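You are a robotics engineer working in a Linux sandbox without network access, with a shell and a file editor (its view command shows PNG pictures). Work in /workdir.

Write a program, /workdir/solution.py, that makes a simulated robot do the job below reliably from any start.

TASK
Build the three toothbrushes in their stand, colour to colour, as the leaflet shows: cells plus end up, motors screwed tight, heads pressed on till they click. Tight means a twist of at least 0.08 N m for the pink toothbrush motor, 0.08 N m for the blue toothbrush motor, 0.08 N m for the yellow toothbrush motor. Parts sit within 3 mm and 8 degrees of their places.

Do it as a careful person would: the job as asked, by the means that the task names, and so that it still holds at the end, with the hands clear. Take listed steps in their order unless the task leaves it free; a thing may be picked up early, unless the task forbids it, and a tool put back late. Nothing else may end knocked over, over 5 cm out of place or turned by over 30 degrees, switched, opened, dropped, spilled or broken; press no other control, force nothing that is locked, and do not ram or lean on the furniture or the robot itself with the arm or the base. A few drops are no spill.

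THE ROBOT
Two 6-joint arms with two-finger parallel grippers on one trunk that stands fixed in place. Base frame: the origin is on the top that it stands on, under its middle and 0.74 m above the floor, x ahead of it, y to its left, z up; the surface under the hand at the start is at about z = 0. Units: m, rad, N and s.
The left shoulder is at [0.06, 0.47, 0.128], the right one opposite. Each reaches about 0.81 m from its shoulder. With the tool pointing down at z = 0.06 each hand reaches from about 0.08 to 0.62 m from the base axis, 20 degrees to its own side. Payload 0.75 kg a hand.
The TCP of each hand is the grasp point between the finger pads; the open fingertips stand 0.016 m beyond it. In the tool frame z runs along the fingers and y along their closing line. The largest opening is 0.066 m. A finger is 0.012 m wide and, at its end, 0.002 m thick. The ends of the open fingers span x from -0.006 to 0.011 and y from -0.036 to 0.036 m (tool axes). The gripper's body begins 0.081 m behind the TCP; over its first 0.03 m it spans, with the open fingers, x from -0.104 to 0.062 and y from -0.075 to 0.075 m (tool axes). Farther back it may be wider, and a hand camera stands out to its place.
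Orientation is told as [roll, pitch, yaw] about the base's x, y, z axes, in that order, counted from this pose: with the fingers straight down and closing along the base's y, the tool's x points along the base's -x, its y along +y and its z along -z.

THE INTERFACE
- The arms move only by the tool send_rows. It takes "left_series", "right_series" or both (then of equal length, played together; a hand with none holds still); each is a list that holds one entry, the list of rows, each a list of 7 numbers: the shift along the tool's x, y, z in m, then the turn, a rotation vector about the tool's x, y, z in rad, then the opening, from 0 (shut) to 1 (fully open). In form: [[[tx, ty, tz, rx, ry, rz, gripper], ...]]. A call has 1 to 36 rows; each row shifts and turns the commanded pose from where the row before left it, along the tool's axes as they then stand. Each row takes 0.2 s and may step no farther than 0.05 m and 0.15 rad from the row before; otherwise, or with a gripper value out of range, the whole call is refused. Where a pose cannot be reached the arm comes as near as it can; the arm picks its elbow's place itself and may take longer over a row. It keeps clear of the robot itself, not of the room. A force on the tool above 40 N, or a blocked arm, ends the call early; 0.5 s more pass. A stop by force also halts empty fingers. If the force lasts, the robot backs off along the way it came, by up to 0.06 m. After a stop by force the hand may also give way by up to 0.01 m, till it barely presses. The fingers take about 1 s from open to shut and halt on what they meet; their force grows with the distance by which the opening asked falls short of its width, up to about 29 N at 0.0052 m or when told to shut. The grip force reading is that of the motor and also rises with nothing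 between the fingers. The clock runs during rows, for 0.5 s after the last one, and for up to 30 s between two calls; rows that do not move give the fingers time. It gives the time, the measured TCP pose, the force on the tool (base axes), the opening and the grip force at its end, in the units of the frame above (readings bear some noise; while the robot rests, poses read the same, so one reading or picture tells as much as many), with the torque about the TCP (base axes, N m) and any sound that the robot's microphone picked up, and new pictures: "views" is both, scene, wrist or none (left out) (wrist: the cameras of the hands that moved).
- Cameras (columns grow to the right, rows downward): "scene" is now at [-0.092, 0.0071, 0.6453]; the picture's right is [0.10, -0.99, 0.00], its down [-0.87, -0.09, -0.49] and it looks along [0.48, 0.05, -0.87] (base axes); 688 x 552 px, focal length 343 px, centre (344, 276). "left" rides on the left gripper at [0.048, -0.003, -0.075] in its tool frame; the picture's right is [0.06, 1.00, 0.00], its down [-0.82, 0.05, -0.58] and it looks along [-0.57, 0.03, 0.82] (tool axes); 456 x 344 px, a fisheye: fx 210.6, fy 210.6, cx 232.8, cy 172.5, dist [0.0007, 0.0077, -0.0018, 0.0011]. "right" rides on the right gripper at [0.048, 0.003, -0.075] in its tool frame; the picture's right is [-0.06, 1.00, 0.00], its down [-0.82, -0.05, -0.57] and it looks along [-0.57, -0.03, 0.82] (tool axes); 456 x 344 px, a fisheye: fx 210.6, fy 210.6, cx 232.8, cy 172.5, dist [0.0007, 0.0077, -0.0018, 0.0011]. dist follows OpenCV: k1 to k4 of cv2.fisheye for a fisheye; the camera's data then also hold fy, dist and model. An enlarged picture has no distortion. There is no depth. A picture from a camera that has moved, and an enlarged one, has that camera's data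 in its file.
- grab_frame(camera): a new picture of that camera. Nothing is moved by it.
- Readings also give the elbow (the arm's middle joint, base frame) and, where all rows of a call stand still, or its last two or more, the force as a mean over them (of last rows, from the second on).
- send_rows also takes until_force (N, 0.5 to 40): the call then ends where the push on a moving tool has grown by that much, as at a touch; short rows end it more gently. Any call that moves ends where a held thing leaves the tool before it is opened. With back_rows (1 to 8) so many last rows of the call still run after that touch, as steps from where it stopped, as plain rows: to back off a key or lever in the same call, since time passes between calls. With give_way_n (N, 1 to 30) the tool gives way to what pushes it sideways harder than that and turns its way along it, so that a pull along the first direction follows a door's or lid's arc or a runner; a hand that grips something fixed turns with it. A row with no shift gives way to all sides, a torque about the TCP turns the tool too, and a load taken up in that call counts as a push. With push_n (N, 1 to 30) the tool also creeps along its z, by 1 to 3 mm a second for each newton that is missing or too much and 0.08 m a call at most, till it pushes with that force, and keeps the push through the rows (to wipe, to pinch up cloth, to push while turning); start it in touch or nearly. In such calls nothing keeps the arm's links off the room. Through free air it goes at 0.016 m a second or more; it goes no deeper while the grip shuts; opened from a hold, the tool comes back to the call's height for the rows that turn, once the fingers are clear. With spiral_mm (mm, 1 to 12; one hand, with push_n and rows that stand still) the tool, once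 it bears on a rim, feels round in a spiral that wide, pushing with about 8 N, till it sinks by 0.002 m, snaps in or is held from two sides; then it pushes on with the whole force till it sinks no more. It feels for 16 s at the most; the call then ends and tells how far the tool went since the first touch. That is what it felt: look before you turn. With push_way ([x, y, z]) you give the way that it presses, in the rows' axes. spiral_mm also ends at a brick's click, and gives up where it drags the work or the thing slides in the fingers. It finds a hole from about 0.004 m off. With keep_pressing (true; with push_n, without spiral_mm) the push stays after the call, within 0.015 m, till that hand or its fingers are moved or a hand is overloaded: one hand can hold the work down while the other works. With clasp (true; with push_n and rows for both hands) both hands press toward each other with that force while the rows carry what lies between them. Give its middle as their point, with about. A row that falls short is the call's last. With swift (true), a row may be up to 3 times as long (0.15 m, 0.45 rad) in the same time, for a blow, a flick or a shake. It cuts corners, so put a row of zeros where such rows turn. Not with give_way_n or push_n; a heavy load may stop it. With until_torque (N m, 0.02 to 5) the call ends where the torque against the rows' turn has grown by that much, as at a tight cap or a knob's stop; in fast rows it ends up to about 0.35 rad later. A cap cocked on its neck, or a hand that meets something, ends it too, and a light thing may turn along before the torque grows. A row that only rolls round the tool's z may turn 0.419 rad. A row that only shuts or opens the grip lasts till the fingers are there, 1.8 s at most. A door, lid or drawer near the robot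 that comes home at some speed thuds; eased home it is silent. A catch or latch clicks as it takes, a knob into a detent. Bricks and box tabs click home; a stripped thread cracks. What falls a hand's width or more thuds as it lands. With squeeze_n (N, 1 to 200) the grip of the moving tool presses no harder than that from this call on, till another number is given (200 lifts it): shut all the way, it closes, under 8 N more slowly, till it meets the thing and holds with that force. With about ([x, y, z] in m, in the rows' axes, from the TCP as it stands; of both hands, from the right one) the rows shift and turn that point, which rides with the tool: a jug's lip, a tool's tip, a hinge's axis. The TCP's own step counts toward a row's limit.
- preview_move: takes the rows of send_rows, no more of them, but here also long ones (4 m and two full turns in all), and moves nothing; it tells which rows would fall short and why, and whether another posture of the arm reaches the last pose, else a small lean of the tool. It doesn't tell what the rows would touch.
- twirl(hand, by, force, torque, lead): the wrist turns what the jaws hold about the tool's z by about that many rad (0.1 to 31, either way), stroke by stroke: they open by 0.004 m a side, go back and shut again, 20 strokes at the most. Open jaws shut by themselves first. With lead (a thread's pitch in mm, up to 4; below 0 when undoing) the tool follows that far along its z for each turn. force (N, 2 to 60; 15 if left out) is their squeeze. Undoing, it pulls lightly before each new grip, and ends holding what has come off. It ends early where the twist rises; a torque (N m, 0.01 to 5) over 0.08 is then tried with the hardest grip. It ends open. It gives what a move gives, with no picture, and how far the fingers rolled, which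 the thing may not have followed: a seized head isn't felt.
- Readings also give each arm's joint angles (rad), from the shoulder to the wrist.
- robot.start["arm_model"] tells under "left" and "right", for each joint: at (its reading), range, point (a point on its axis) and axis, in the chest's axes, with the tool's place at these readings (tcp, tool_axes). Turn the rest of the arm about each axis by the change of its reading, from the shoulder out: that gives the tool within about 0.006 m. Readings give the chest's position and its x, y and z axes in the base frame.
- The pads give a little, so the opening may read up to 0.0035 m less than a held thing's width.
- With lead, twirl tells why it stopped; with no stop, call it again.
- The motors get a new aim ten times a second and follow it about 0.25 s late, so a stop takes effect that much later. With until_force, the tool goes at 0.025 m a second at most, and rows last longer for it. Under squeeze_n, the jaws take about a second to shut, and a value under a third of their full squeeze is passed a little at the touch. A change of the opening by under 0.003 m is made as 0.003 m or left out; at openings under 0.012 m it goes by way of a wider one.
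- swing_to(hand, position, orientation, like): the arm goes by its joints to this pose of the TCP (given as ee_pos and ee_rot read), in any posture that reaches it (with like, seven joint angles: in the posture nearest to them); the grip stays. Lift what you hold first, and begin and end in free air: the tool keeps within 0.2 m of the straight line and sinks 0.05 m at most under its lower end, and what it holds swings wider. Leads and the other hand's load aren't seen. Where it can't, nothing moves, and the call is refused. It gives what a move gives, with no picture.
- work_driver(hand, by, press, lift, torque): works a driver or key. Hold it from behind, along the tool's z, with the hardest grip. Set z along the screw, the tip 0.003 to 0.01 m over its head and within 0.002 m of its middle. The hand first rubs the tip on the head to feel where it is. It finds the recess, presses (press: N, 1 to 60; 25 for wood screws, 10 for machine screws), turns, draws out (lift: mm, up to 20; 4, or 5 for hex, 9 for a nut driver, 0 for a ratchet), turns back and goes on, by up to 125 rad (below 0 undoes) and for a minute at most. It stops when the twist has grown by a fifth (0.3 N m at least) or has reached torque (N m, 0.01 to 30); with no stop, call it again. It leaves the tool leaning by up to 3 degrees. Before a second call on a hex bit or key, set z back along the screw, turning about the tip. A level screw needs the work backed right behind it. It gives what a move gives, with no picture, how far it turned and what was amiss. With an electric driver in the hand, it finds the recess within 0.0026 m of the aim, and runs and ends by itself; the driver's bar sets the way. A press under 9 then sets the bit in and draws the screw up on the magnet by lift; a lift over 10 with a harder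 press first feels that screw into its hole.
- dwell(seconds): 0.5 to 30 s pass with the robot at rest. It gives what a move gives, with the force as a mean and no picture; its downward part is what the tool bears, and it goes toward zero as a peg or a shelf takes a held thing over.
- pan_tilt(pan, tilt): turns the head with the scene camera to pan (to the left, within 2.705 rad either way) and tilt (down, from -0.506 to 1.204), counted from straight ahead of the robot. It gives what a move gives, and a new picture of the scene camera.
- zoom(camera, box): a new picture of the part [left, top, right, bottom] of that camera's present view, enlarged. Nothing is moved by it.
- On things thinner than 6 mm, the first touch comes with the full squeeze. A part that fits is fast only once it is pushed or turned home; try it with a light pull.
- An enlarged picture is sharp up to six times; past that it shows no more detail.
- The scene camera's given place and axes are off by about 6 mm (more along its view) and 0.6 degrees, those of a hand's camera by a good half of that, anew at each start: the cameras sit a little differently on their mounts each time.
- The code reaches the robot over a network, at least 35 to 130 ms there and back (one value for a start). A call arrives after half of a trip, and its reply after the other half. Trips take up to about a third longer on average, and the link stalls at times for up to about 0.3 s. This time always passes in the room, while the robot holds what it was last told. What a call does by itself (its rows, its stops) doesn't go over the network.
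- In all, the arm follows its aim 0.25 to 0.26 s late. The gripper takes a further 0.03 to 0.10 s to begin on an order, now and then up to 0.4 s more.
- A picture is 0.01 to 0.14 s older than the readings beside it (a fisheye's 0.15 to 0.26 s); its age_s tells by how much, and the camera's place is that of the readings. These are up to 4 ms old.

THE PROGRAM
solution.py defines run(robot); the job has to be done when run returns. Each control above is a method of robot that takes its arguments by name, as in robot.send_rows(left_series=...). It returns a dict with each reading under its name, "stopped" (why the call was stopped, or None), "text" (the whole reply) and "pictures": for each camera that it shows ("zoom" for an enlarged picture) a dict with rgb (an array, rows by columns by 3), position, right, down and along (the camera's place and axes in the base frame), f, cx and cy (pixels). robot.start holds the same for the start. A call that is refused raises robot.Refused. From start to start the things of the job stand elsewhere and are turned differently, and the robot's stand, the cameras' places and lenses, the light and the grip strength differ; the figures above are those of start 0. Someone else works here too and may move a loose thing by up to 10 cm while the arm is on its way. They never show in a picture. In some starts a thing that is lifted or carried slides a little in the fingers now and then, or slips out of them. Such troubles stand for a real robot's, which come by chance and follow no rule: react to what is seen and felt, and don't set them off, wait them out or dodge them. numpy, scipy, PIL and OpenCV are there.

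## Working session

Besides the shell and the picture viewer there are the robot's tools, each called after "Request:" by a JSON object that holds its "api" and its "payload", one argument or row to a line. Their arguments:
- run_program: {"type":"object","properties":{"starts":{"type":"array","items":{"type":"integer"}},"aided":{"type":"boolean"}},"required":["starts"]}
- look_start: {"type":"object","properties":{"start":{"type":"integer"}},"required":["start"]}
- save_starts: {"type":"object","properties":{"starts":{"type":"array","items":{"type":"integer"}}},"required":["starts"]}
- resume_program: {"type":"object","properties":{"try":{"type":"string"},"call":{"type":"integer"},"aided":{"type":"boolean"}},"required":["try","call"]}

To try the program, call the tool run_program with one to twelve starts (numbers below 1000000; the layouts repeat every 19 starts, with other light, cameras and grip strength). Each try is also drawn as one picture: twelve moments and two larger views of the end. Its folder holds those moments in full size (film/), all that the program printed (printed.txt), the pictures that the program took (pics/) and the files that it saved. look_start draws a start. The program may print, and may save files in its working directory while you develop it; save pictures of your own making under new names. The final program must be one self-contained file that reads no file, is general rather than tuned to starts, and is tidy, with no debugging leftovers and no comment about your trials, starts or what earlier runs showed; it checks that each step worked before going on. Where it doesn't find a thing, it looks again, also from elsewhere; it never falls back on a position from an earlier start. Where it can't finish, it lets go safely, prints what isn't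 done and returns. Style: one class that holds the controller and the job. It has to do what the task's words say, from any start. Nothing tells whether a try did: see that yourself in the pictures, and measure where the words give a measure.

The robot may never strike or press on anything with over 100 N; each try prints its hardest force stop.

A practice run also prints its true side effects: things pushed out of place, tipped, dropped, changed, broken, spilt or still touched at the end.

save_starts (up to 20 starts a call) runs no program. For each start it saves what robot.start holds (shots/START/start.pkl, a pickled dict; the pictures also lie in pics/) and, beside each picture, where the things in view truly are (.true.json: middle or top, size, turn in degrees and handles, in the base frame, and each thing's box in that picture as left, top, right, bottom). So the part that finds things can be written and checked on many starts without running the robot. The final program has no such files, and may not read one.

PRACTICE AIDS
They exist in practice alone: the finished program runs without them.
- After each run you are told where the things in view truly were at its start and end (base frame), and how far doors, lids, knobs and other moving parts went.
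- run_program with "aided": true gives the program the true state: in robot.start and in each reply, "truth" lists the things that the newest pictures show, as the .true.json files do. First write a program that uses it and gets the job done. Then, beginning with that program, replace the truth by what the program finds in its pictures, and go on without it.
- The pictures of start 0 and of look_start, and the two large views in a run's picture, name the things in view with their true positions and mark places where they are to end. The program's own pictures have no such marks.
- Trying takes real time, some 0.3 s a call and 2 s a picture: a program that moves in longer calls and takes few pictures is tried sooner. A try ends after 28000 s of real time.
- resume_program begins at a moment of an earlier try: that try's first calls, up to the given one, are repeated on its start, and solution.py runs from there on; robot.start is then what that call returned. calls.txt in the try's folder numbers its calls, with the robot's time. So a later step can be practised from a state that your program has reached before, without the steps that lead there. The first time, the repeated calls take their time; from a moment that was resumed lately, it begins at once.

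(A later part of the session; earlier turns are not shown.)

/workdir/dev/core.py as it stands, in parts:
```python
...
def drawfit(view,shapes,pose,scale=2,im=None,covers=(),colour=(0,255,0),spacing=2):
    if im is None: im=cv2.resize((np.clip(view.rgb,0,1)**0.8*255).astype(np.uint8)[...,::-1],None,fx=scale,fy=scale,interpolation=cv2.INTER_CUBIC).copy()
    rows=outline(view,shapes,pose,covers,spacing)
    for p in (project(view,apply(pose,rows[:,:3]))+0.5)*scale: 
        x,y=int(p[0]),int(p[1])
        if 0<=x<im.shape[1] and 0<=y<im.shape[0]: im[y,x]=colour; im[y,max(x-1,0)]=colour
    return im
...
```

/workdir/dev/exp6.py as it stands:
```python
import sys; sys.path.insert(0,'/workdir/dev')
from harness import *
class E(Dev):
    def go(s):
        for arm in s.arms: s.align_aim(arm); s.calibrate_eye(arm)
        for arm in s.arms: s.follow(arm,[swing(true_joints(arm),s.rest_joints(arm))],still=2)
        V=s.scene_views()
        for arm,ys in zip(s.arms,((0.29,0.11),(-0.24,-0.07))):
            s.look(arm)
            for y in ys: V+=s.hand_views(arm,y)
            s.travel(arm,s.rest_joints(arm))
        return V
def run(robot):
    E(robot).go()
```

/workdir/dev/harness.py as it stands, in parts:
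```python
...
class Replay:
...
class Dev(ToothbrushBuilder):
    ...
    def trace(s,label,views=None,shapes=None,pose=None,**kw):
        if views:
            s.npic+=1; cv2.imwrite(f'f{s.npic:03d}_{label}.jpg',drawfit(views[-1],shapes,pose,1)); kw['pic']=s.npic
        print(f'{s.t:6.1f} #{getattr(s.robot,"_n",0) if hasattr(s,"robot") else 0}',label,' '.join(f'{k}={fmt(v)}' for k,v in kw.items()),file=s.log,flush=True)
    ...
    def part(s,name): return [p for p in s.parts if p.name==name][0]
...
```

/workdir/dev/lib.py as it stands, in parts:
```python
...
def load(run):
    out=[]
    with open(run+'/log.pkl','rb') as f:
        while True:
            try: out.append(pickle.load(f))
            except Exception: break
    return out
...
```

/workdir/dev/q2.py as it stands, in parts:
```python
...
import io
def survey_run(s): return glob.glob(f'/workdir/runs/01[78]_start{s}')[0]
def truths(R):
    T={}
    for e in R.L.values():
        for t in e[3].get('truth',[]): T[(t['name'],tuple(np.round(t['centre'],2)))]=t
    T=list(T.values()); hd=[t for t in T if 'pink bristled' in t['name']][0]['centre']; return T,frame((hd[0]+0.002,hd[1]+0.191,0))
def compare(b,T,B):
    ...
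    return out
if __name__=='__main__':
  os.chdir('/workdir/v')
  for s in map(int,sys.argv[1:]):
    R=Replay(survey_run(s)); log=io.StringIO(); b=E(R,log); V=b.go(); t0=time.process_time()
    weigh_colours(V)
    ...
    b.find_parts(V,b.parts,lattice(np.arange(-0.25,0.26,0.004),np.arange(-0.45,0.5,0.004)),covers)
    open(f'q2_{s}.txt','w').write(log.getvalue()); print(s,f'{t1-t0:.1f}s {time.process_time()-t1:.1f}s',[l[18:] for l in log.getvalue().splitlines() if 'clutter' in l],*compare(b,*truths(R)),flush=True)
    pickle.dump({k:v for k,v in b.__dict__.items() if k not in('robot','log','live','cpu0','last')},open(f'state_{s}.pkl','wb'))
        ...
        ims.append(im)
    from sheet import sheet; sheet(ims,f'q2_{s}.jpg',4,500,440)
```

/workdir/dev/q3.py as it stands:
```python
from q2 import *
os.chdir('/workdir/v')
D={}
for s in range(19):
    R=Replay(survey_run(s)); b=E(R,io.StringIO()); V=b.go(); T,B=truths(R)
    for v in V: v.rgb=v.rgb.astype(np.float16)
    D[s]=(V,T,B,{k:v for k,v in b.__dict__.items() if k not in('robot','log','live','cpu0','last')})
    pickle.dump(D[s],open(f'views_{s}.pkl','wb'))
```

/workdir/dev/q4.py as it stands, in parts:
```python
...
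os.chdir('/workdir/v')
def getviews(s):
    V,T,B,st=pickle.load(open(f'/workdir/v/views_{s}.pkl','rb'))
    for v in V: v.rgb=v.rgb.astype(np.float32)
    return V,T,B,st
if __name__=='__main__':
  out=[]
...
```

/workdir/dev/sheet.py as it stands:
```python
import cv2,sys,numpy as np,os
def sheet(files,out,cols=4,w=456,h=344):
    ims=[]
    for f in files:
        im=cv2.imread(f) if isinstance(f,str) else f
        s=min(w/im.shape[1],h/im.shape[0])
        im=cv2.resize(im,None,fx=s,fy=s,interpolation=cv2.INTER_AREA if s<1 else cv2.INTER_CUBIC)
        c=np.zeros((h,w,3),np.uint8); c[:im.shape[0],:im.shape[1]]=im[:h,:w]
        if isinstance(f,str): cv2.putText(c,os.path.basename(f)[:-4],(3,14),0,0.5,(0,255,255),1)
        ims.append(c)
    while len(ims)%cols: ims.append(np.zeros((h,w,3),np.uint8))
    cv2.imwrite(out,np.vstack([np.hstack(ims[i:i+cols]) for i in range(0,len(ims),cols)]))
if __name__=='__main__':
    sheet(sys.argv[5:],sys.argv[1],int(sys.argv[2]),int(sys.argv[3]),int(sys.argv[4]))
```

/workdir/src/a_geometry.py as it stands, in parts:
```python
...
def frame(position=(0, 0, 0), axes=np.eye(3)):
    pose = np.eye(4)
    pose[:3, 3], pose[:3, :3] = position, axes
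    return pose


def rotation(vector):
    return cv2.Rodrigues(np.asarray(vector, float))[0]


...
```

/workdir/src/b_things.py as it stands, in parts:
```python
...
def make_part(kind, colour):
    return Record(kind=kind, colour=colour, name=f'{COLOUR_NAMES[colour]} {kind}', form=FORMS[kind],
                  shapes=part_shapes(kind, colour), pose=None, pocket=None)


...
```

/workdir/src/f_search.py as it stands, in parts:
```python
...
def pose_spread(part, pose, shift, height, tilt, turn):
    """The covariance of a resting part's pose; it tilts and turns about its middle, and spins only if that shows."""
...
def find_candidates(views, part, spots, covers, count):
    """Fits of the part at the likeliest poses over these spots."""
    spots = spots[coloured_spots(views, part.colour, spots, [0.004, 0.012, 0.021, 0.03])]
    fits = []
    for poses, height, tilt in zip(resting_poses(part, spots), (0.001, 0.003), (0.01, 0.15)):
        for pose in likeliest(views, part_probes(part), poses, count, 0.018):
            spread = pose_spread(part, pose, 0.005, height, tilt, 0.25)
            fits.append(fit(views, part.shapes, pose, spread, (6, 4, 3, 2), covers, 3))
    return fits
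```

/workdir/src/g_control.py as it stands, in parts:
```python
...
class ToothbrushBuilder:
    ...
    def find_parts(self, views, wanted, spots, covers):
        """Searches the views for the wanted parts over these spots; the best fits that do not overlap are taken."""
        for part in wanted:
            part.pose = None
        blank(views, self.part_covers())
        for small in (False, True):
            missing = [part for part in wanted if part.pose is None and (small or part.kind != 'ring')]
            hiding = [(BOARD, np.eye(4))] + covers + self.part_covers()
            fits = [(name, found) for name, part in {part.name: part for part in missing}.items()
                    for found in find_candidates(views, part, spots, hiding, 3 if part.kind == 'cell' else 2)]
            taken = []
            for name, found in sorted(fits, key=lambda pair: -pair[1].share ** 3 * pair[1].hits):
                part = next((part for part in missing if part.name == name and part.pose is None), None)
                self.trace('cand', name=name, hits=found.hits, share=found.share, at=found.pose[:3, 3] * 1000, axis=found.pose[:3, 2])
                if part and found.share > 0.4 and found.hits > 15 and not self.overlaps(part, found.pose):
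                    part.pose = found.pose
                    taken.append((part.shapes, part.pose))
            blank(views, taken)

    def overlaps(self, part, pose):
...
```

Request:
{"api": "run_program", "payload": {
  "starts": [1,2,3,6,8,10,17,18],
  "aided": true
}}

```text
start 1: the program ran to its end; ended at 25 s after 32 calls; force stops 0; side effects: none; picture: runs/019_start1/film.png
truly, at the start (base frame, m): pink toothbrush handle middle [0.241, 0.261, 0.049], turned -90.0 degrees; toothbrush dry cell middle [0.056, 0.106, 0.007], turned -89.0 degrees; pink name ring middle [0.092, -0.008, 0.018], turned 31.0 degrees; blue toothbrush handle middle [0.327, 0.315, 0.035], turned 68.0 degrees; toothbrush dry cell middle [0.173, 0.268, 0.039], turned 22.0 degrees; blue name ring middle [0.133, -0.154, 0.018], turned -77.0 degrees; yellow toothbrush handle middle [0.24, 0.148, 0.049], turned 15.0 degrees; toothbrush dry cell middle [0.163, 0.38, 0.007], turned 1.0 degrees; yellow name ring middle [0.286, -0.168, 0.004], turned -109.0 degrees; pink toothbrush motor middle [0.261, -0.222, 0.021], turned -137.0 degrees; pink bristled brush head middle [0.179, -0.121, 0.052], turned -90.0 degrees; blue toothbrush motor middle [0.251, -0.023, 0.027], turned -151.0 degrees; blue bristled brush head middle [0.179, -0.177, 0.052], turned -90.0 degrees; yellow toothbrush motor middle [0.265, 0.028, 0.027], turned -144.0 degrees; yellow bristled brush head middle [0.179, -0.065, 0.052], turned -90.0 degrees; toothbrush leaflet middle [0.391, 0.07, 0.133], turned -90.0 degrees
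truly, at the end (base frame, m): pink toothbrush handle middle [0.241, 0.261, 0.049], turned -90.0 degrees; toothbrush dry cell middle [0.056, 0.106, 0.007], turned -89.0 degrees; pink name ring middle [0.092, -0.008, 0.018], turned 31.0 degrees; blue toothbrush handle middle [0.327, 0.315, 0.035], turned 68.0 degrees; toothbrush dry cell middle [0.173, 0.268, 0.039], turned 22.0 degrees; blue name ring middle [0.133, -0.154, 0.018], turned -77.0 degrees; yellow toothbrush handle middle [0.24, 0.148, 0.049], turned 15.0 degrees; toothbrush dry cell middle [0.163, 0.38, 0.007], turned 1.0 degrees; yellow name ring middle [0.286, -0.168, 0.004], turned -109.0 degrees; pink toothbrush motor middle [0.261, -0.222, 0.021], turned -137.0 degrees; pink bristled brush head middle [0.179, -0.121, 0.052], turned -90.0 degrees; blue toothbrush motor middle [0.251, -0.023, 0.027], turned -151.0 degrees; blue bristled brush head middle [0.179, -0.177, 0.052], turned -90.0 degrees; yellow toothbrush motor middle [0.265, 0.028, 0.027], turned -144.0 degrees; yellow bristled brush head middle [0.179, -0.065, 0.052], turned -90.0 degrees; small yellow t-shirt middle [0.299, -0.351, 0.032], its own corners (two of the hem, then the upper outer ends) [[0.22, -0.355, 0.001], [0.292, -0.347, 0.001], [0.348, -0.449, 0.001], [0.244, -0.275, 0.001]], the middle of its top edge [0.383, -0.373, 0.005], 20% lying open

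start 2: the program ran to its end; ended at 25 s after 32 calls; force stops 0; side effects: none; picture: runs/019_start2/film.png
truly, at the start (base frame, m): pink toothbrush handle middle [0.195, 0.156, 0.049], turned -45.0 degrees; toothbrush dry cell middle [0.114, -0.056, 0.039], turned -158.0 degrees; pink name ring middle [0.116, 0.069, 0.018], turned -153.0 degrees; blue toothbrush handle middle [0.306, 0.256, 0.035], turned 89.0 degrees; toothbrush dry cell middle [0.09, 0.165, 0.039], turned 70.0 degrees; blue name ring middle [0.219, -0.262, 0.018], turned 70.0 degrees; yellow toothbrush handle middle [0.244, -0.072, 0.049], turned -83.0 degrees; toothbrush dry cell middle [0.102, 0.258, 0.025], turned 107.0 degrees; yellow name ring middle [0.237, -0.336, 0.004], turned 118.0 degrees; pink toothbrush motor middle [0.278, -0.281, 0.027], turned 49.0 degrees; pink bristled brush head middle [0.179, -0.221, 0.052], turned -90.0 degrees; blue toothbrush motor middle [0.254, -0.141, 0.027], turned 150.0 degrees; blue bristled brush head middle [0.179, -0.277, 0.052], turned -90.0 degrees; yellow toothbrush motor middle [0.241, -0.221, 0.055], turned -90.0 degrees; yellow bristled brush head middle [0.179, -0.165, 0.052], turned -90.0 degrees; toothbrush leaflet middle [0.393, -0.025, 0.133], turned -90.0 degrees
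truly, at the end (base frame, m): pink toothbrush handle middle [0.195, 0.156, 0.049], turned -45.0 degrees; toothbrush dry cell middle [0.114, -0.056, 0.039], turned -158.0 degrees; pink name ring middle [0.116, 0.069, 0.018], turned -153.0 degrees; blue toothbrush handle middle [0.306, 0.256, 0.035], turned 89.0 degrees; toothbrush dry cell middle [0.09, 0.165, 0.039], turned 70.0 degrees; blue name ring middle [0.219, -0.262, 0.018], turned 70.0 degrees; yellow toothbrush handle middle [0.244, -0.072, 0.049], turned -83.0 degrees; toothbrush dry cell middle [0.102, 0.258, 0.025], turned 107.0 degrees; yellow name ring middle [0.237, -0.336, 0.004], turned 118.0 degrees; pink toothbrush motor middle [0.278, -0.281, 0.027], turned 49.0 degrees; pink bristled brush head middle [0.179, -0.221, 0.052], turned -90.0 degrees; blue toothbrush motor middle [0.254, -0.141, 0.027], turned 150.0 degrees; blue bristled brush head middle [0.179, -0.277, 0.052], turned -90.0 degrees; yellow toothbrush motor middle [0.241, -0.221, 0.055], turned -90.0 degrees; yellow bristled brush head middle [0.179, -0.165, 0.052], turned -90.0 degrees; small yellow t-shirt middle [0.299, -0.451, 0.032], its own corners (two of the hem, then the upper outer ends) [[0.22, -0.455, 0.001], [0.292, -0.447, 0.001], [0.348, -0.549, 0.001], [0.244, -0.374, 0.001]], the middle of its top edge [0.383, -0.473, 0.005], 20% lying open

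start 3: the program ran to its end; ended at 24 s after 32 calls; force stops 0; side effects: none; picture: runs/019_start3/film.png
truly, at the start (base frame, m): pink toothbrush handle middle [0.305, 0.112, 0.049], turned -163.0 degrees; toothbrush dry cell middle [0.15, -0.037, 0.039], turned -155.0 degrees; pink name ring middle [0.137, -0.148, 0.018], turned 150.0 degrees; blue toothbrush handle middle [0.378, 0.289, 0.035], turned 159.0 degrees; toothbrush dry cell middle [0.239, 0.222, 0.039], turned 116.0 degrees; blue name ring middle [0.237, -0.266, 0.008], turned 4.0 degrees; yellow toothbrush handle middle [0.289, 0.055, 0.049], turned 116.0 degrees; toothbrush dry cell middle [0.177, 0.299, 0.039], turned 29.0 degrees; yellow name ring middle [0.163, -0.246, 0.018], turned -75.0 degrees; pink toothbrush motor middle [0.182, -0.191, 0.027], turned -130.0 degrees; pink bristled brush head middle [0.229, -0.171, 0.052], turned -90.0 degrees; blue toothbrush motor middle [0.307, -0.007, 0.027], turned 84.0 degrees; blue bristled brush head middle [0.229, -0.227, 0.052], turned -90.0 degrees; yellow toothbrush motor middle [0.316, -0.142, 0.027], turned -133.0 degrees; yellow bristled brush head middle [0.229, -0.115, 0.052], turned -90.0 degrees; toothbrush leaflet middle [0.445, -0.008, 0.133], turned -90.0 degrees
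truly, at the end (base frame, m): pink toothbrush handle middle [0.305, 0.112, 0.049], turned -163.0 degrees; toothbrush dry cell middle [0.15, -0.037, 0.039], turned -155.0 degrees; pink name ring middle [0.137, -0.148, 0.018], turned 150.0 degrees; blue toothbrush handle middle [0.378, 0.289, 0.035], turned 159.0 degrees; toothbrush dry cell middle [0.239, 0.222, 0.039], turned 116.0 degrees; blue name ring middle [0.237, -0.266, 0.008], turned 4.0 degrees; yellow toothbrush handle middle [0.289, 0.055, 0.049], turned 116.0 degrees; toothbrush dry cell middle [0.177, 0.299, 0.039], turned 29.0 degrees; yellow name ring middle [0.163, -0.246, 0.018], turned -75.0 degrees; pink toothbrush motor middle [0.182, -0.191, 0.027], turned -130.0 degrees; pink bristled brush head middle [0.229, -0.171, 0.052], turned -90.0 degrees; blue toothbrush motor middle [0.307, -0.007, 0.027], turned 84.0 degrees; blue bristled brush head middle [0.229, -0.227, 0.052], turned -90.0 degrees; yellow toothbrush motor middle [0.316, -0.142, 0.027], turned -133.0 degrees; yellow bristled brush head middle [0.229, -0.115, 0.052], turned -90.0 degrees; small yellow t-shirt middle [0.349, -0.401, 0.032], its own corners (two of the hem, then the upper outer ends) [[0.27, -0.405, 0.001], [0.342, -0.397, 0.001], [0.398, -0.499, 0.001], [0.294, -0.324, 0.001]], the middle of its top edge [0.433, -0.423, 0.005], 20% lying open

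start 6: the program ran to its end; ended at 25 s after 32 calls; force stops 0; side effects: none; picture: runs/019_start6/film.png
truly, at the start (base frame, m): pink toothbrush handle middle [0.203, 0.177, 0.049], turned 17.0 degrees; toothbrush dry cell middle [0.127, 0.006, 0.039], turned 165.0 degrees; pink name ring middle [0.072, -0.014, 0.008], turned -98.0 degrees; blue toothbrush handle middle [0.298, 0.213, 0.035], turned 10.0 degrees; toothbrush dry cell middle [0.077, 0.169, 0.025], turned -3.0 degrees; blue name ring middle [0.073, -0.224, 0.004], turned 86.0 degrees; yellow toothbrush handle middle [0.208, 0.094, 0.049], turned 51.0 degrees; toothbrush dry cell middle [0.168, 0.248, 0.039], turned 39.0 degrees; yellow name ring middle [0.066, -0.276, 0.004], turned 146.0 degrees; pink toothbrush motor middle [0.241, -0.277, 0.055], turned -90.0 degrees; pink bristled brush head middle [0.179, -0.221, 0.052], turned -90.0 degrees; blue toothbrush motor middle [0.23, -0.066, 0.027], turned 167.0 degrees; blue bristled brush head middle [0.179, -0.277, 0.052], turned -90.0 degrees; yellow toothbrush motor middle [0.214, -0.218, 0.026], turned 147.0 degrees; yellow bristled brush head middle [0.179, -0.165, 0.052], turned -90.0 degrees; toothbrush leaflet middle [0.391, -0.057, 0.133], turned -90.0 degrees
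truly, at the end (base frame, m): pink toothbrush handle middle [0.203, 0.177, 0.049], turned 17.0 degrees; toothbrush dry cell middle [0.127, 0.006, 0.039], turned 165.0 degrees; pink name ring middle [0.072, -0.014, 0.008], turned -98.0 degrees; blue toothbrush handle middle [0.298, 0.213, 0.035], turned 10.0 degrees; toothbrush dry cell middle [0.077, 0.169, 0.025], turned -3.0 degrees; blue name ring middle [0.073, -0.224, 0.004], turned 86.0 degrees; yellow toothbrush handle middle [0.208, 0.094, 0.049], turned 51.0 degrees; toothbrush dry cell middle [0.168, 0.248, 0.039], turned 39.0 degrees; yellow name ring middle [0.066, -0.276, 0.004], turned 146.0 degrees; pink toothbrush motor middle [0.241, -0.277, 0.055], turned -90.0 degrees; pink bristled brush head middle [0.179, -0.221, 0.052], turned -90.0 degrees; blue toothbrush motor middle [0.23, -0.066, 0.027], turned 167.0 degrees; blue bristled brush head middle [0.179, -0.277, 0.052], turned -90.0 degrees; yellow toothbrush motor middle [0.214, -0.218, 0.026], turned 147.0 degrees; yellow bristled brush head middle [0.179, -0.165, 0.052], turned -90.0 degrees; toothbrush leaflet middle [0.391, -0.057, 0.133], turned -90.0 degrees

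start 8: the program ran to its end; ended at 24 s after 32 calls; force stops 0; side effects: none; picture: runs/019_start8/film.png
truly, at the start (base frame, m): pink toothbrush handle middle [0.196, 0.182, 0.049], turned -106.0 degrees; toothbrush dry cell middle [0.06, -0.158, 0.007], turned -84.0 degrees; pink name ring middle [0.035, -0.202, 0.004], turned -115.0 degrees; blue toothbrush handle middle [0.312, 0.222, 0.035], turned 23.0 degrees; toothbrush dry cell middle [0.187, 0.136, 0.039], turned -28.0 degrees; blue name ring middle [0.172, -0.308, 0.018], turned 166.0 degrees; yellow toothbrush handle middle [0.245, -0.026, 0.049], turned 95.0 degrees; toothbrush dry cell middle [0.13, 0.262, 0.025], turned -128.0 degrees; yellow name ring middle [0.074, -0.267, 0.008], turned -90.0 degrees; pink toothbrush motor middle [0.251, -0.337, 0.012], turned -96.0 degrees; pink bristled brush head middle [0.179, -0.221, 0.052], turned -90.0 degrees; blue toothbrush motor middle [0.241, -0.165, 0.055], turned -90.0 degrees; blue bristled brush head middle [0.179, -0.277, 0.052], turned -90.0 degrees; yellow toothbrush motor middle [0.241, -0.221, 0.055], turned -90.0 degrees; yellow bristled brush head middle [0.179, -0.165, 0.052], turned -90.0 degrees; toothbrush leaflet middle [0.391, -0.03, 0.133], turned -90.0 degrees
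truly, at the end (base frame, m): pink toothbrush handle middle [0.196, 0.182, 0.049], turned -106.0 degrees; toothbrush dry cell middle [0.06, -0.158, 0.007], turned -84.0 degrees; pink name ring middle [0.035, -0.202, 0.004], turned -115.0 degrees; blue toothbrush handle middle [0.312, 0.222, 0.035], turned 23.0 degrees; toothbrush dry cell middle [0.187, 0.136, 0.039], turned -28.0 degrees; blue name ring middle [0.172, -0.308, 0.018], turned 166.0 degrees; yellow toothbrush handle middle [0.245, -0.026, 0.049], turned 95.0 degrees; toothbrush dry cell middle [0.13, 0.262, 0.025], turned -128.0 degrees; yellow name ring middle [0.074, -0.267, 0.008], turned -90.0 degrees; pink toothbrush motor middle [0.251, -0.337, 0.012], turned -96.0 degrees; pink bristled brush head middle [0.179, -0.221, 0.052], turned -90.0 degrees; blue toothbrush motor middle [0.241, -0.165, 0.055], turned -90.0 degrees; blue bristled brush head middle [0.179, -0.277, 0.052], turned -90.0 degrees; yellow toothbrush motor middle [0.241, -0.221, 0.055], turned -90.0 degrees; yellow bristled brush head middle [0.179, -0.165, 0.052], turned -90.0 degrees; small yellow t-shirt middle [0.299, -0.451, 0.032], its own corners (two of the hem, then the upper outer ends) [[0.22, -0.455, 0.001], [0.292, -0.447, 0.001], [0.348, -0.549, 0.001], [0.244, -0.374, 0.001]], the middle of its top edge [0.383, -0.473, 0.005], 20% lying open

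start 10: the program ran to its end; ended at 26 s after 32 calls; force stops 0; side effects: none; picture: runs/019_start10/film.png
truly, at the start (base frame, m): pink toothbrush handle middle [0.241, 0.161, 0.049], turned -90.0 degrees; toothbrush dry cell middle [0.124, 0.128, 0.039], turned 86.0 degrees; pink name ring middle [0.055, 0.11, 0.004], turned 103.0 degrees; blue toothbrush handle middle [0.309, 0.243, 0.035], turned -176.0 degrees; toothbrush dry cell middle [0.151, 0.161, 0.039], turned -90.0 degrees; blue name ring middle [0.178, -0.324, 0.004], turned 1.0 degrees; yellow toothbrush handle middle [0.241, 0.01, 0.049], turned 50.0 degrees; toothbrush dry cell middle [0.173, 0.203, 0.039], turned 102.0 degrees; yellow name ring middle [0.093, -0.3, 0.018], turned -178.0 degrees; pink toothbrush motor middle [0.018, -0.25, 0.012], turned 18.0 degrees; pink bristled brush head middle [0.179, -0.221, 0.052], turned -90.0 degrees; blue toothbrush motor middle [0.238, -0.055, 0.027], turned -128.0 degrees; blue bristled brush head middle [0.179, -0.277, 0.052], turned -90.0 degrees; yellow toothbrush motor middle [0.247, -0.127, 0.027], turned -153.0 degrees; yellow bristled brush head middle [0.179, -0.165, 0.052], turned -90.0 degrees; toothbrush leaflet middle [0.391, -0.03, 0.133], turned -90.0 degrees
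truly, at the end (base frame, m): pink toothbrush handle middle [0.241, 0.161, 0.049], turned -90.0 degrees; toothbrush dry cell middle [0.124, 0.128, 0.039], turned 86.0 degrees; pink name ring middle [0.055, 0.11, 0.004], turned 103.0 degrees; blue toothbrush handle middle [0.309, 0.243, 0.035], turned -176.0 degrees; toothbrush dry cell middle [0.151, 0.161, 0.039], turned -90.0 degrees; blue name ring middle [0.178, -0.324, 0.004], turned 1.0 degrees; yellow toothbrush handle middle [0.241, 0.01, 0.049], turned 50.0 degrees; toothbrush dry cell middle [0.173, 0.203, 0.039], turned 102.0 degrees; yellow name ring middle [0.093, -0.3, 0.018], turned -178.0 degrees; pink toothbrush motor middle [0.018, -0.25, 0.012], turned 18.0 degrees; pink bristled brush head middle [0.179, -0.221, 0.052], turned -90.0 degrees; blue toothbrush motor middle [0.238, -0.055, 0.027], turned -128.0 degrees; blue bristled brush head middle [0.179, -0.277, 0.052], turned -90.0 degrees; yellow toothbrush motor middle [0.247, -0.127, 0.027], turned -153.0 degrees; yellow bristled brush head middle [0.179, -0.165, 0.052], turned -90.0 degrees; small yellow t-shirt middle [0.299, -0.451, 0.032], its own corners (two of the hem, then the upper outer ends) [[0.22, -0.455, 0.001], [0.292, -0.447, 0.001], [0.348, -0.549, 0.001], [0.244, -0.374, 0.001]], the middle of its top edge [0.383, -0.473, 0.005], 20% lying open

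start 17: the program ran to its end; ended at 27 s after 32 calls; force stops 0; side effects: none; picture: runs/019_start17/film.png
truly, at the start (base frame, m): pink toothbrush handle middle [0.246, 0.057, 0.049], turned -97.0 degrees; toothbrush dry cell middle [0.123, 0.004, 0.039], turned -13.0 degrees; pink name ring middle [0.024, -0.184, 0.004], turned 65.0 degrees; blue toothbrush handle middle [0.29, 0.259, 0.035], turned 139.0 degrees; toothbrush dry cell middle [0.179, 0.131, 0.039], turned -56.0 degrees; blue name ring middle [0.097, -0.236, 0.018], turned -22.0 degrees; yellow toothbrush handle middle [0.204, 0.186, 0.049], turned 143.0 degrees; toothbrush dry cell middle [0.137, 0.186, 0.039], turned 93.0 degrees; yellow name ring middle [0.29, -0.296, 0.008], turned -83.0 degrees; pink toothbrush motor middle [0.271, -0.33, 0.011], turned -118.0 degrees; pink bristled brush head middle [0.179, -0.221, 0.052], turned -90.0 degrees; blue toothbrush motor middle [0.241, -0.073, 0.027], turned 146.0 degrees; blue bristled brush head middle [0.179, -0.277, 0.052], turned -90.0 degrees; yellow toothbrush motor middle [0.245, -0.143, 0.026], turned -108.0 degrees; yellow bristled brush head middle [0.179, -0.165, 0.052], turned -90.0 degrees; toothbrush leaflet middle [0.391, -0.03, 0.133], turned -90.0 degrees
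truly, at the end (base frame, m): pink toothbrush handle middle [0.246, 0.057, 0.049], turned -97.0 degrees; toothbrush dry cell middle [0.123, 0.004, 0.039], turned -13.0 degrees; pink name ring middle [0.024, -0.184, 0.004], turned 65.0 degrees; blue toothbrush handle middle [0.29, 0.259, 0.035], turned 139.0 degrees; toothbrush dry cell middle [0.179, 0.131, 0.039], turned -56.0 degrees; blue name ring middle [0.097, -0.236, 0.018], turned -22.0 degrees; yellow toothbrush handle middle [0.204, 0.186, 0.049], turned 143.0 degrees; toothbrush dry cell middle [0.137, 0.186, 0.039], turned 93.0 degrees; yellow name ring middle [0.29, -0.296, 0.008], turned -83.0 degrees; pink toothbrush motor middle [0.271, -0.33, 0.011], turned -118.0 degrees; pink bristled brush head middle [0.179, -0.221, 0.052], turned -90.0 degrees; blue toothbrush motor middle [0.241, -0.073, 0.027], turned 146.0 degrees; blue bristled brush head middle [0.179, -0.277, 0.052], turned -90.0 degrees; yellow toothbrush motor middle [0.245, -0.143, 0.026], turned -108.0 degrees; yellow bristled brush head middle [0.179, -0.165, 0.052], turned -90.0 degrees; small yellow t-shirt middle [0.299, -0.451, 0.032], its own corners (two of the hem, then the upper outer ends) [[0.22, -0.455, 0.001], [0.292, -0.447, 0.001], [0.348, -0.549, 0.001], [0.244, -0.374, 0.001]], the middle of its top edge [0.383, -0.473, 0.005], 20% lying open

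start 18: the program ran to its end; ended at 25 s after 32 calls; force stops 0; side effects: none; picture: runs/019_start18/film.png
truly, at the start (base frame, m): pink toothbrush handle middle [0.246, 0.024, 0.049], turned -111.0 degrees; toothbrush dry cell middle [0.122, 0.079, 0.039], turned -60.0 degrees; pink name ring middle [0.047, -0.124, 0.004], turned 118.0 degrees; blue toothbrush handle middle [0.27, 0.231, 0.049], turned -40.0 degrees; toothbrush dry cell middle [0.088, 0.205, 0.039], turned 175.0 degrees; blue name ring middle [0.242, -0.257, 0.018], turned -108.0 degrees; yellow toothbrush handle middle [0.208, 0.147, 0.049], turned 162.0 degrees; toothbrush dry cell middle [0.078, 0.251, 0.025], turned 19.0 degrees; yellow name ring middle [0.073, -0.215, 0.004], turned -77.0 degrees; pink toothbrush motor middle [0.243, -0.328, 0.015], turned -126.0 degrees; pink bristled brush head middle [0.179, -0.221, 0.052], turned -90.0 degrees; blue toothbrush motor middle [0.255, -0.089, 0.027], turned -131.0 degrees; blue bristled brush head middle [0.179, -0.277, 0.052], turned -90.0 degrees; yellow toothbrush motor middle [0.241, -0.221, 0.055], turned -90.0 degrees; yellow bristled brush head middle [0.179, -0.165, 0.052], turned -90.0 degrees; toothbrush leaflet middle [0.391, -0.03, 0.133], turned -90.0 degrees
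truly, at the end (base frame, m): pink toothbrush handle middle [0.246, 0.024, 0.049], turned -111.0 degrees; toothbrush dry cell middle [0.122, 0.079, 0.039], turned -60.0 degrees; pink name ring middle [0.047, -0.124, 0.004], turned 118.0 degrees; blue toothbrush handle middle [0.27, 0.231, 0.049], turned -40.0 degrees; toothbrush dry cell middle [0.088, 0.205, 0.039], turned 175.0 degrees; blue name ring middle [0.242, -0.257, 0.018], turned -108.0 degrees; yellow toothbrush handle middle [0.208, 0.147, 0.049], turned 162.0 degrees; toothbrush dry cell middle [0.078, 0.251, 0.025], turned 19.0 degrees; yellow name ring middle [0.073, -0.215, 0.004], turned -77.0 degrees; pink toothbrush motor middle [0.243, -0.328, 0.015], turned -126.0 degrees; pink bristled brush head middle [0.179, -0.221, 0.052], turned -90.0 degrees; blue toothbrush motor middle [0.255, -0.089, 0.027], turned -131.0 degrees; blue bristled brush head middle [0.179, -0.277, 0.052], turned -90.0 degrees; yellow toothbrush motor middle [0.241, -0.221, 0.055], turned -90.0 degrees; yellow bristled brush head middle [0.179, -0.165, 0.052], turned -90.0 degrees; small yellow t-shirt middle [0.299, -0.451, 0.032], its own corners (two of the hem, then the upper outer ends) [[0.22, -0.455, 0.001], [0.292, -0.447, 0.001], [0.348, -0.549, 0.001], [0.244, -0.374, 0.001]], the middle of its top edge [0.383, -0.473, 0.005], 20% lying open
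```

```bash
cd /workdir
python3 - <<'E'
def sub(p,*pairs):
    s=open(p).read()
    for a,b in pairs:
        assert a in s,a
        s=s.replace(a,b)
    open(p,'w').write(s)
sub('src/f_search.py',("(6, 4, 3, 2), covers, 3))\n    return fits\n",'''(10, 6, 3, 2), covers, 4))
    return fits


def fit_spin(views, part, found, covers, spins):
    """Fits a part whose section is not round again from these further spins, and gives the best of the fits."""
    if part.form.symmetry == 1:
        return found
    starts = [found.pose @ frame(axes=rotation(spin * Z)) for spin in spins]
    return max([found] + [fit(views, part.shapes, start, pose_spread(part, start, 0.001, 0.0005, 0.01, 0.2), (4, 3, 2), covers, 4)
                          for start in starts], key=lambda result: result.hits)
'''))
sub('src/g_control.py',("part.pose = found.pose\n","part.pose = fit_spin(views, part, found, hiding, (-1, -0.5, 0.5, 1, 1.57)).pose\n"),
("                    taken.append((part.shapes, part.pose))\n","                    taken.append((part.shapes, part.pose))\n                    self.trace('FOUND', name=name, hits=found.hits, share=found.share)\n"))
sub('dev/q2.py',("glob.glob(f'/workdir/runs/01[78]_start{s}')[0]","sorted(glob.glob(f'/workdir/runs/01[789]_start{s}'))[-1]"),
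("R=Replay(survey_run(s)); log=io.StringIO(); b=E(R,log); V=b.go(); t0","V,T,B,st=getviews(s); log=io.StringIO(); b=E(Replay(survey_run(s)),log,st); b.parts=[make_part(p.kind,p.colour) for p in b.parts]; t0"),
("*compare(b,*truths(R))","*compare(b,T,B)"),
("if __name__","""def getviews(s):
    V,T,B,st=pickle.load(open(f'/workdir/v/views_{s}.pkl','rb'))
    for v in V: v.rgb=v.rgb.astype(np.float32)
    return V,T,B,st
if __name__"""),("4,500,440","4,480,400"))
sub('dev/q3.py',("range(19)","map(int,sys.argv[1:])"))
E
export OMP_NUM_THREADS=1; python3 dev/q3.py 1 2 3 6 8 10 17 18; python3 dev/q2.py 1 2 3 6 & python3 dev/q2.py 8 10 17 18; wait; cat runs/019_start17/trace.txt
```

```text
1 0.8s 8.1s ['at=[  72.1 -369.8] r=44.8', 'at=[ 152.9 -442.5] r=45.9'] yellow ring:d[1. 1. 4.] tilt93 spin0
8 0.8s 8.6s ['at=[  57. -375.] r=34.5', 'at=[ 137.  -469.3] r=56.9'] pink ring:d[ 1. -1.  5.] tilt93 spin0 yellow ring:MISSING
2 0.7s 8.1s ['at=[  81.9 -368.5] r=55.4', 'at=[ 155.8 -483. ] r=55.9'] pink handle:d[-0. -3. -1.] tilt1 spin5 blue handle:MISSING yellow ring:MISSING
10 1.0s 12.2s ['at=[  68.  -382.8] r=55.3', 'at=[ 196.8 -535.3] r=45.8'] blue handle:MISSING pink ring:d[-1.  3.  3.] tilt91 spin0 blue ring:MISSING
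3 0.6s 7.9s ['at=[  80.9 -359. ] r=38.7'] blue handle:d[-3. -2.  2.] tilt0 spin3 blue ring:d[ 0. -1. -1.] tilt-6 spin0
17 0.7s 7.5s ['at=[  62.4 -369.8] r=40.1', 'at=[ 132.8 -471.1] r=51.9'] blue handle:d[-2. -2.  2.] tilt1 spin-13 yellow handle:d[-0. -3.  1.] tilt1 spin1 dry cell:MISSING dry cell:MISSING pink ring:d[ 2. -1.  4.] tilt94 spin0 yellow ring:d[-2. -0.  0.] tilt6 spin0
6 0.6s 8.0s ['at=[  71.2 -363.5] r=45', 'at=[ 136.3 -463.2] r=58.6'] blue handle:MISSING dry cell:MISSING dry cell:MISSING pink ring:MISSING blue ring:MISSING yellow ring:MISSING
18 0.6s 8.4s [] pink ring:d[-2. -0.  1.] tilt88 spin0 yellow ring:MISSING
   0.9 #3 eye arm=left hits=90.8 share=0.987 d=[ 0.4  1.6 -1.2  0.2  1.8  3. ]
   2.0 #6 eye arm=right hits=80.9 share=0.975 d=[ 5.4  3.  -0.4 -4.6  0.1  1.3]
   8.3 #12 scene hits=701 share=0.726 d=[-0.2 -0.2  0.1  1.8 -5.6 -0.8]
   8.3 #13 look arm=left hits=58.1 share=0.559 d=[-16.   18.9   4.4   6.9  15.1 -43.9]
  12.3 #17 look arm=left hits=149 share=0.394 d=[-1.   4.4 -7.9 28.5 22.7 -2.4]
  15.0 #21 look arm=left hits=239 share=0.412 d=[ 1.9 -0.1  0.8 10.8  0.5 -4.5]
  17.7 #23 look arm=right hits=53.6 share=0.525 d=[  1.2 -24.4  -8.1 -40.  -27.4  68.5]
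  20.7 #27 look arm=right hits=196 share=0.643 d=[  1.   -0.9  -6.8 -36.9  19.2  -4.6]
  23.8 #31 look arm=right hits=333 share=0.537 d=[-1.2 -0.5  1.9 -3.8 -0.6  0.1]
```

View /workdir/v/q2_6.jpg

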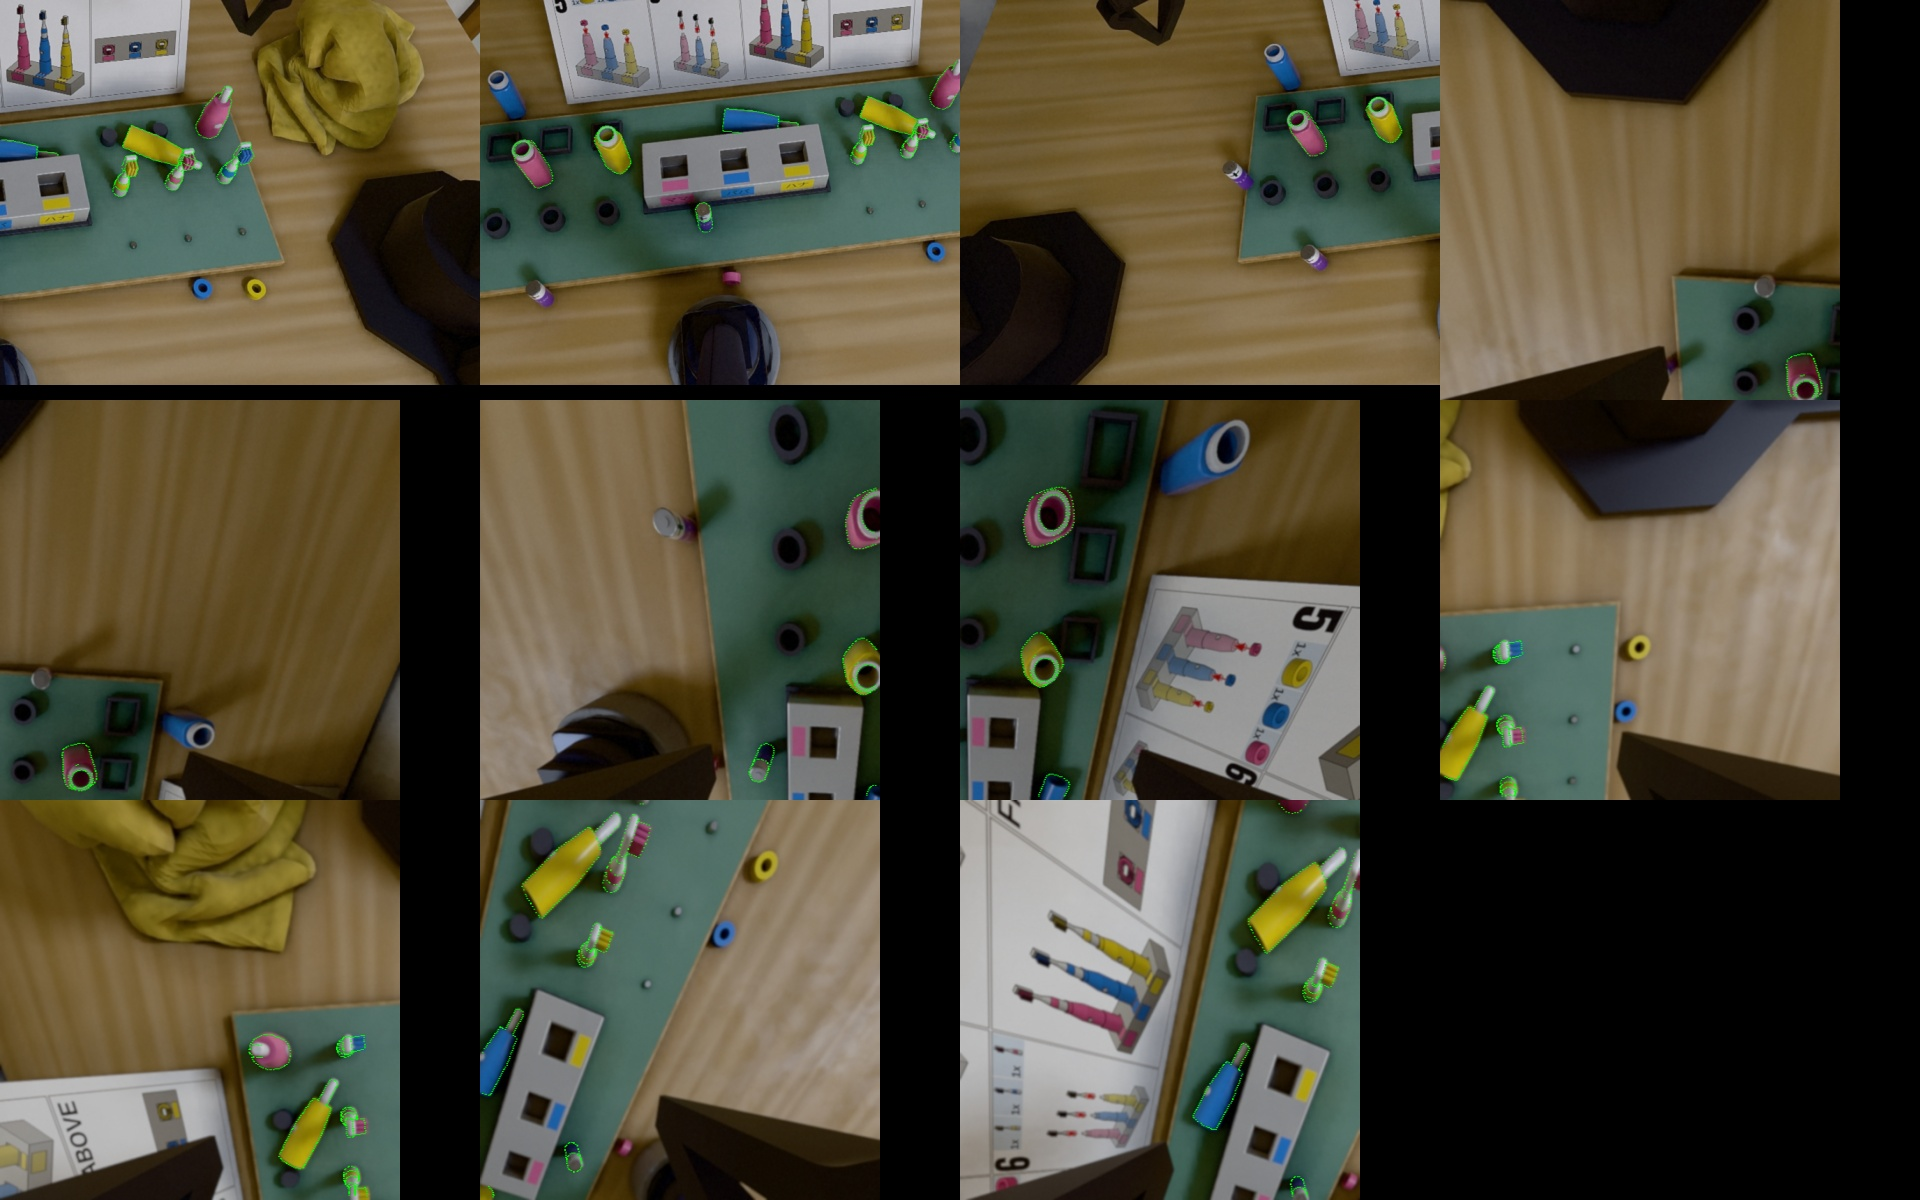

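```bash
cd /workdir && grep -h look runs/019_start{6,2,10}/trace.txt | cut -c12-; grep -E "blue handle|cell|ring" v/q2_6.txt | cut -c12- | head -40
```

```text
look arm=left hits=60.7 share=0.583 d=[21.7  4.7  5.8 -4.1  9.1 57.3]
look arm=left hits=139 share=0.369 d=[  1.7  -0.1  -0.5  12.  -25.    2.8]
look arm=left hits=205 share=0.359 d=[-2.9 -1.  -0.6  7.8  2.1  0.1]
look arm=right hits=60.8 share=0.538 d=[ 26.3 -13.1  -9.9 -47.5  -3.3  -3.5]
look arm=right hits=164 share=0.534 d=[ -1.3   1.2  -0.4  -6.7 -24.1   1.1]
look arm=right hits=293 share=0.467 d=[ -5.2   0.7   1.6   2.2 -16.1  -0.1]
look arm=left hits=67.9 share=0.585 d=[ 29.9   7.4  -6.9  25.1 -24.6   9.5]
look arm=left hits=153 share=0.406 d=[  2.9  -0.1  -2.2  21.9 -38.3   6.4]
look arm=left hits=210 share=0.37 d=[-1.8 -0.5  1.1  7.1  1.5  0.6]
look arm=right hits=55.8 share=0.594 d=[ 20.5 -14.2  -5.8 -14.2 -27.4  13.2]
look arm=right hits=169 share=0.55 d=[ -0.7  -0.7  -1.7 -11.4  -1.    4.5]
look arm=right hits=318 share=0.538 d=[-2.5 -0.1  0.7 -6.3 -0.3  0.3]
look arm=left hits=71 share=0.596 d=[ 27.3  19.2 -11.1  30.7 -77.7 -41.2]
look arm=left hits=166 share=0.448 d=[  0.8  -1.4  -0.   15.  -44.4   2.4]
look arm=left hits=243 share=0.426 d=[-4.2 -2.1 -0.6  4.5  0.5 -1.4]
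look arm=right hits=56.2 share=0.677 d=[-11.6  -3.7  11.4  28.5   0.4  60.9]
look arm=right hits=187 share=0.608 d=[ -0.6  -1.2  -6.8 -18.3  30.8  -3.9]
look arm=right hits=306 share=0.526 d=[-0.   0.9  1.8  0.4  2.7  0.9]
and name=blue handle hits=114 share=0.46 at=[114.6 240.4   0.2] axis=[ 0. -0.  1.]
and name=dry cell hits=51.9 share=0.436 at=[-53.5  35.9  13.9] axis=[-0. -0.  1.]
OUND name=dry cell hits=51.9 share=0.436
and name=blue handle hits=65.3 share=0.353 at=[60.   4.2 30. ] axis=[-0.3 -1.  -0.1]
and name=dry cell hits=43.9 share=0.392 at=[-103.7  199.4    0.1] axis=[ 0. -0.  1.]
and name=blue handle hits=59.1 share=0.311 at=[ 44.6 -55.8  24.2] axis=[0.2 1.  0.1]
and name=blue handle hits=21.5 share=0.121 at=[55.9 -8.4 14. ] axis=[-0. -0.  1.]
and name=blue ring hits=83.8 share=0.822 at=[-107.8 -194.3    0.1] axis=[ 0. -0.  1.]
and name=yellow ring hits=52.2 share=0.715 at=[-114.8 -245.8    0.1] axis=[-0. -0.  1.]
and name=blue handle hits=114 share=0.46 at=[114.6 240.4   0.2] axis=[ 0. -0.  1.]
and name=dry cell hits=43.9 share=0.392 at=[-103.7  199.4    0.1] axis=[ 0. -0.  1.]
and name=blue ring hits=32.9 share=0.374 at=[110.9 240.6   9.7] axis=[-0.9 -0.4 -0. ]
and name=pink ring hits=23.8 share=0.385 at=[-105.5   13.6   10.2] axis=[-0.8  0.6  0. ]
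and name=blue handle hits=57.5 share=0.255 at=[ 90.1 225.7  20.9] axis=[ 0.9  0.5 -0. ]
and name=yellow ring hits=17.9 share=0.289 at=[-116.6 -245.4    9.4] axis=[ 1. -0. -0.]
and name=blue ring hits=22 share=0.244 at=[-106.3 -194.     9.7] axis=[ 1.   0.  -0.1]
and name=blue ring hits=20.8 share=0.208 at=[111.2 241.7   0.2] axis=[0. 0. 1.]
and name=yellow ring hits=9.65 share=0.23 at=[  32.4 -403.3    0.3] axis=[ 0. -0.  1.]
and name=pink ring hits=13.6 share=0.179 at=[-113.7   18.3   -0.1] axis=[-0. -0.  1.]
and name=blue handle hits=24.5 share=0.123 at=[ 70.8 229.   25.4] axis=[ 0.9  0.3 -0.2]
and name=yellow ring hits=4.3 share=0.113 at=[  25.1 -398.5    9.7] axis=[ 1. -0. -0.]
```

```bash
cd /workdir && cat > dev/q5.py <<'E'
from q2 import *
from sheet import sheet
V,T,B,st=getviews(int(sys.argv[1]))
sheet([drawfit(V[i],BOARD,np.eye(4),2,spacing=2,colour=(0,0,255)) for i in map(int,sys.argv[2:])],'/workdir/v/s.jpg',2,912,912)
E
python3 dev/q5.py 6 5 6 4 8
```

```text
(no output)
```

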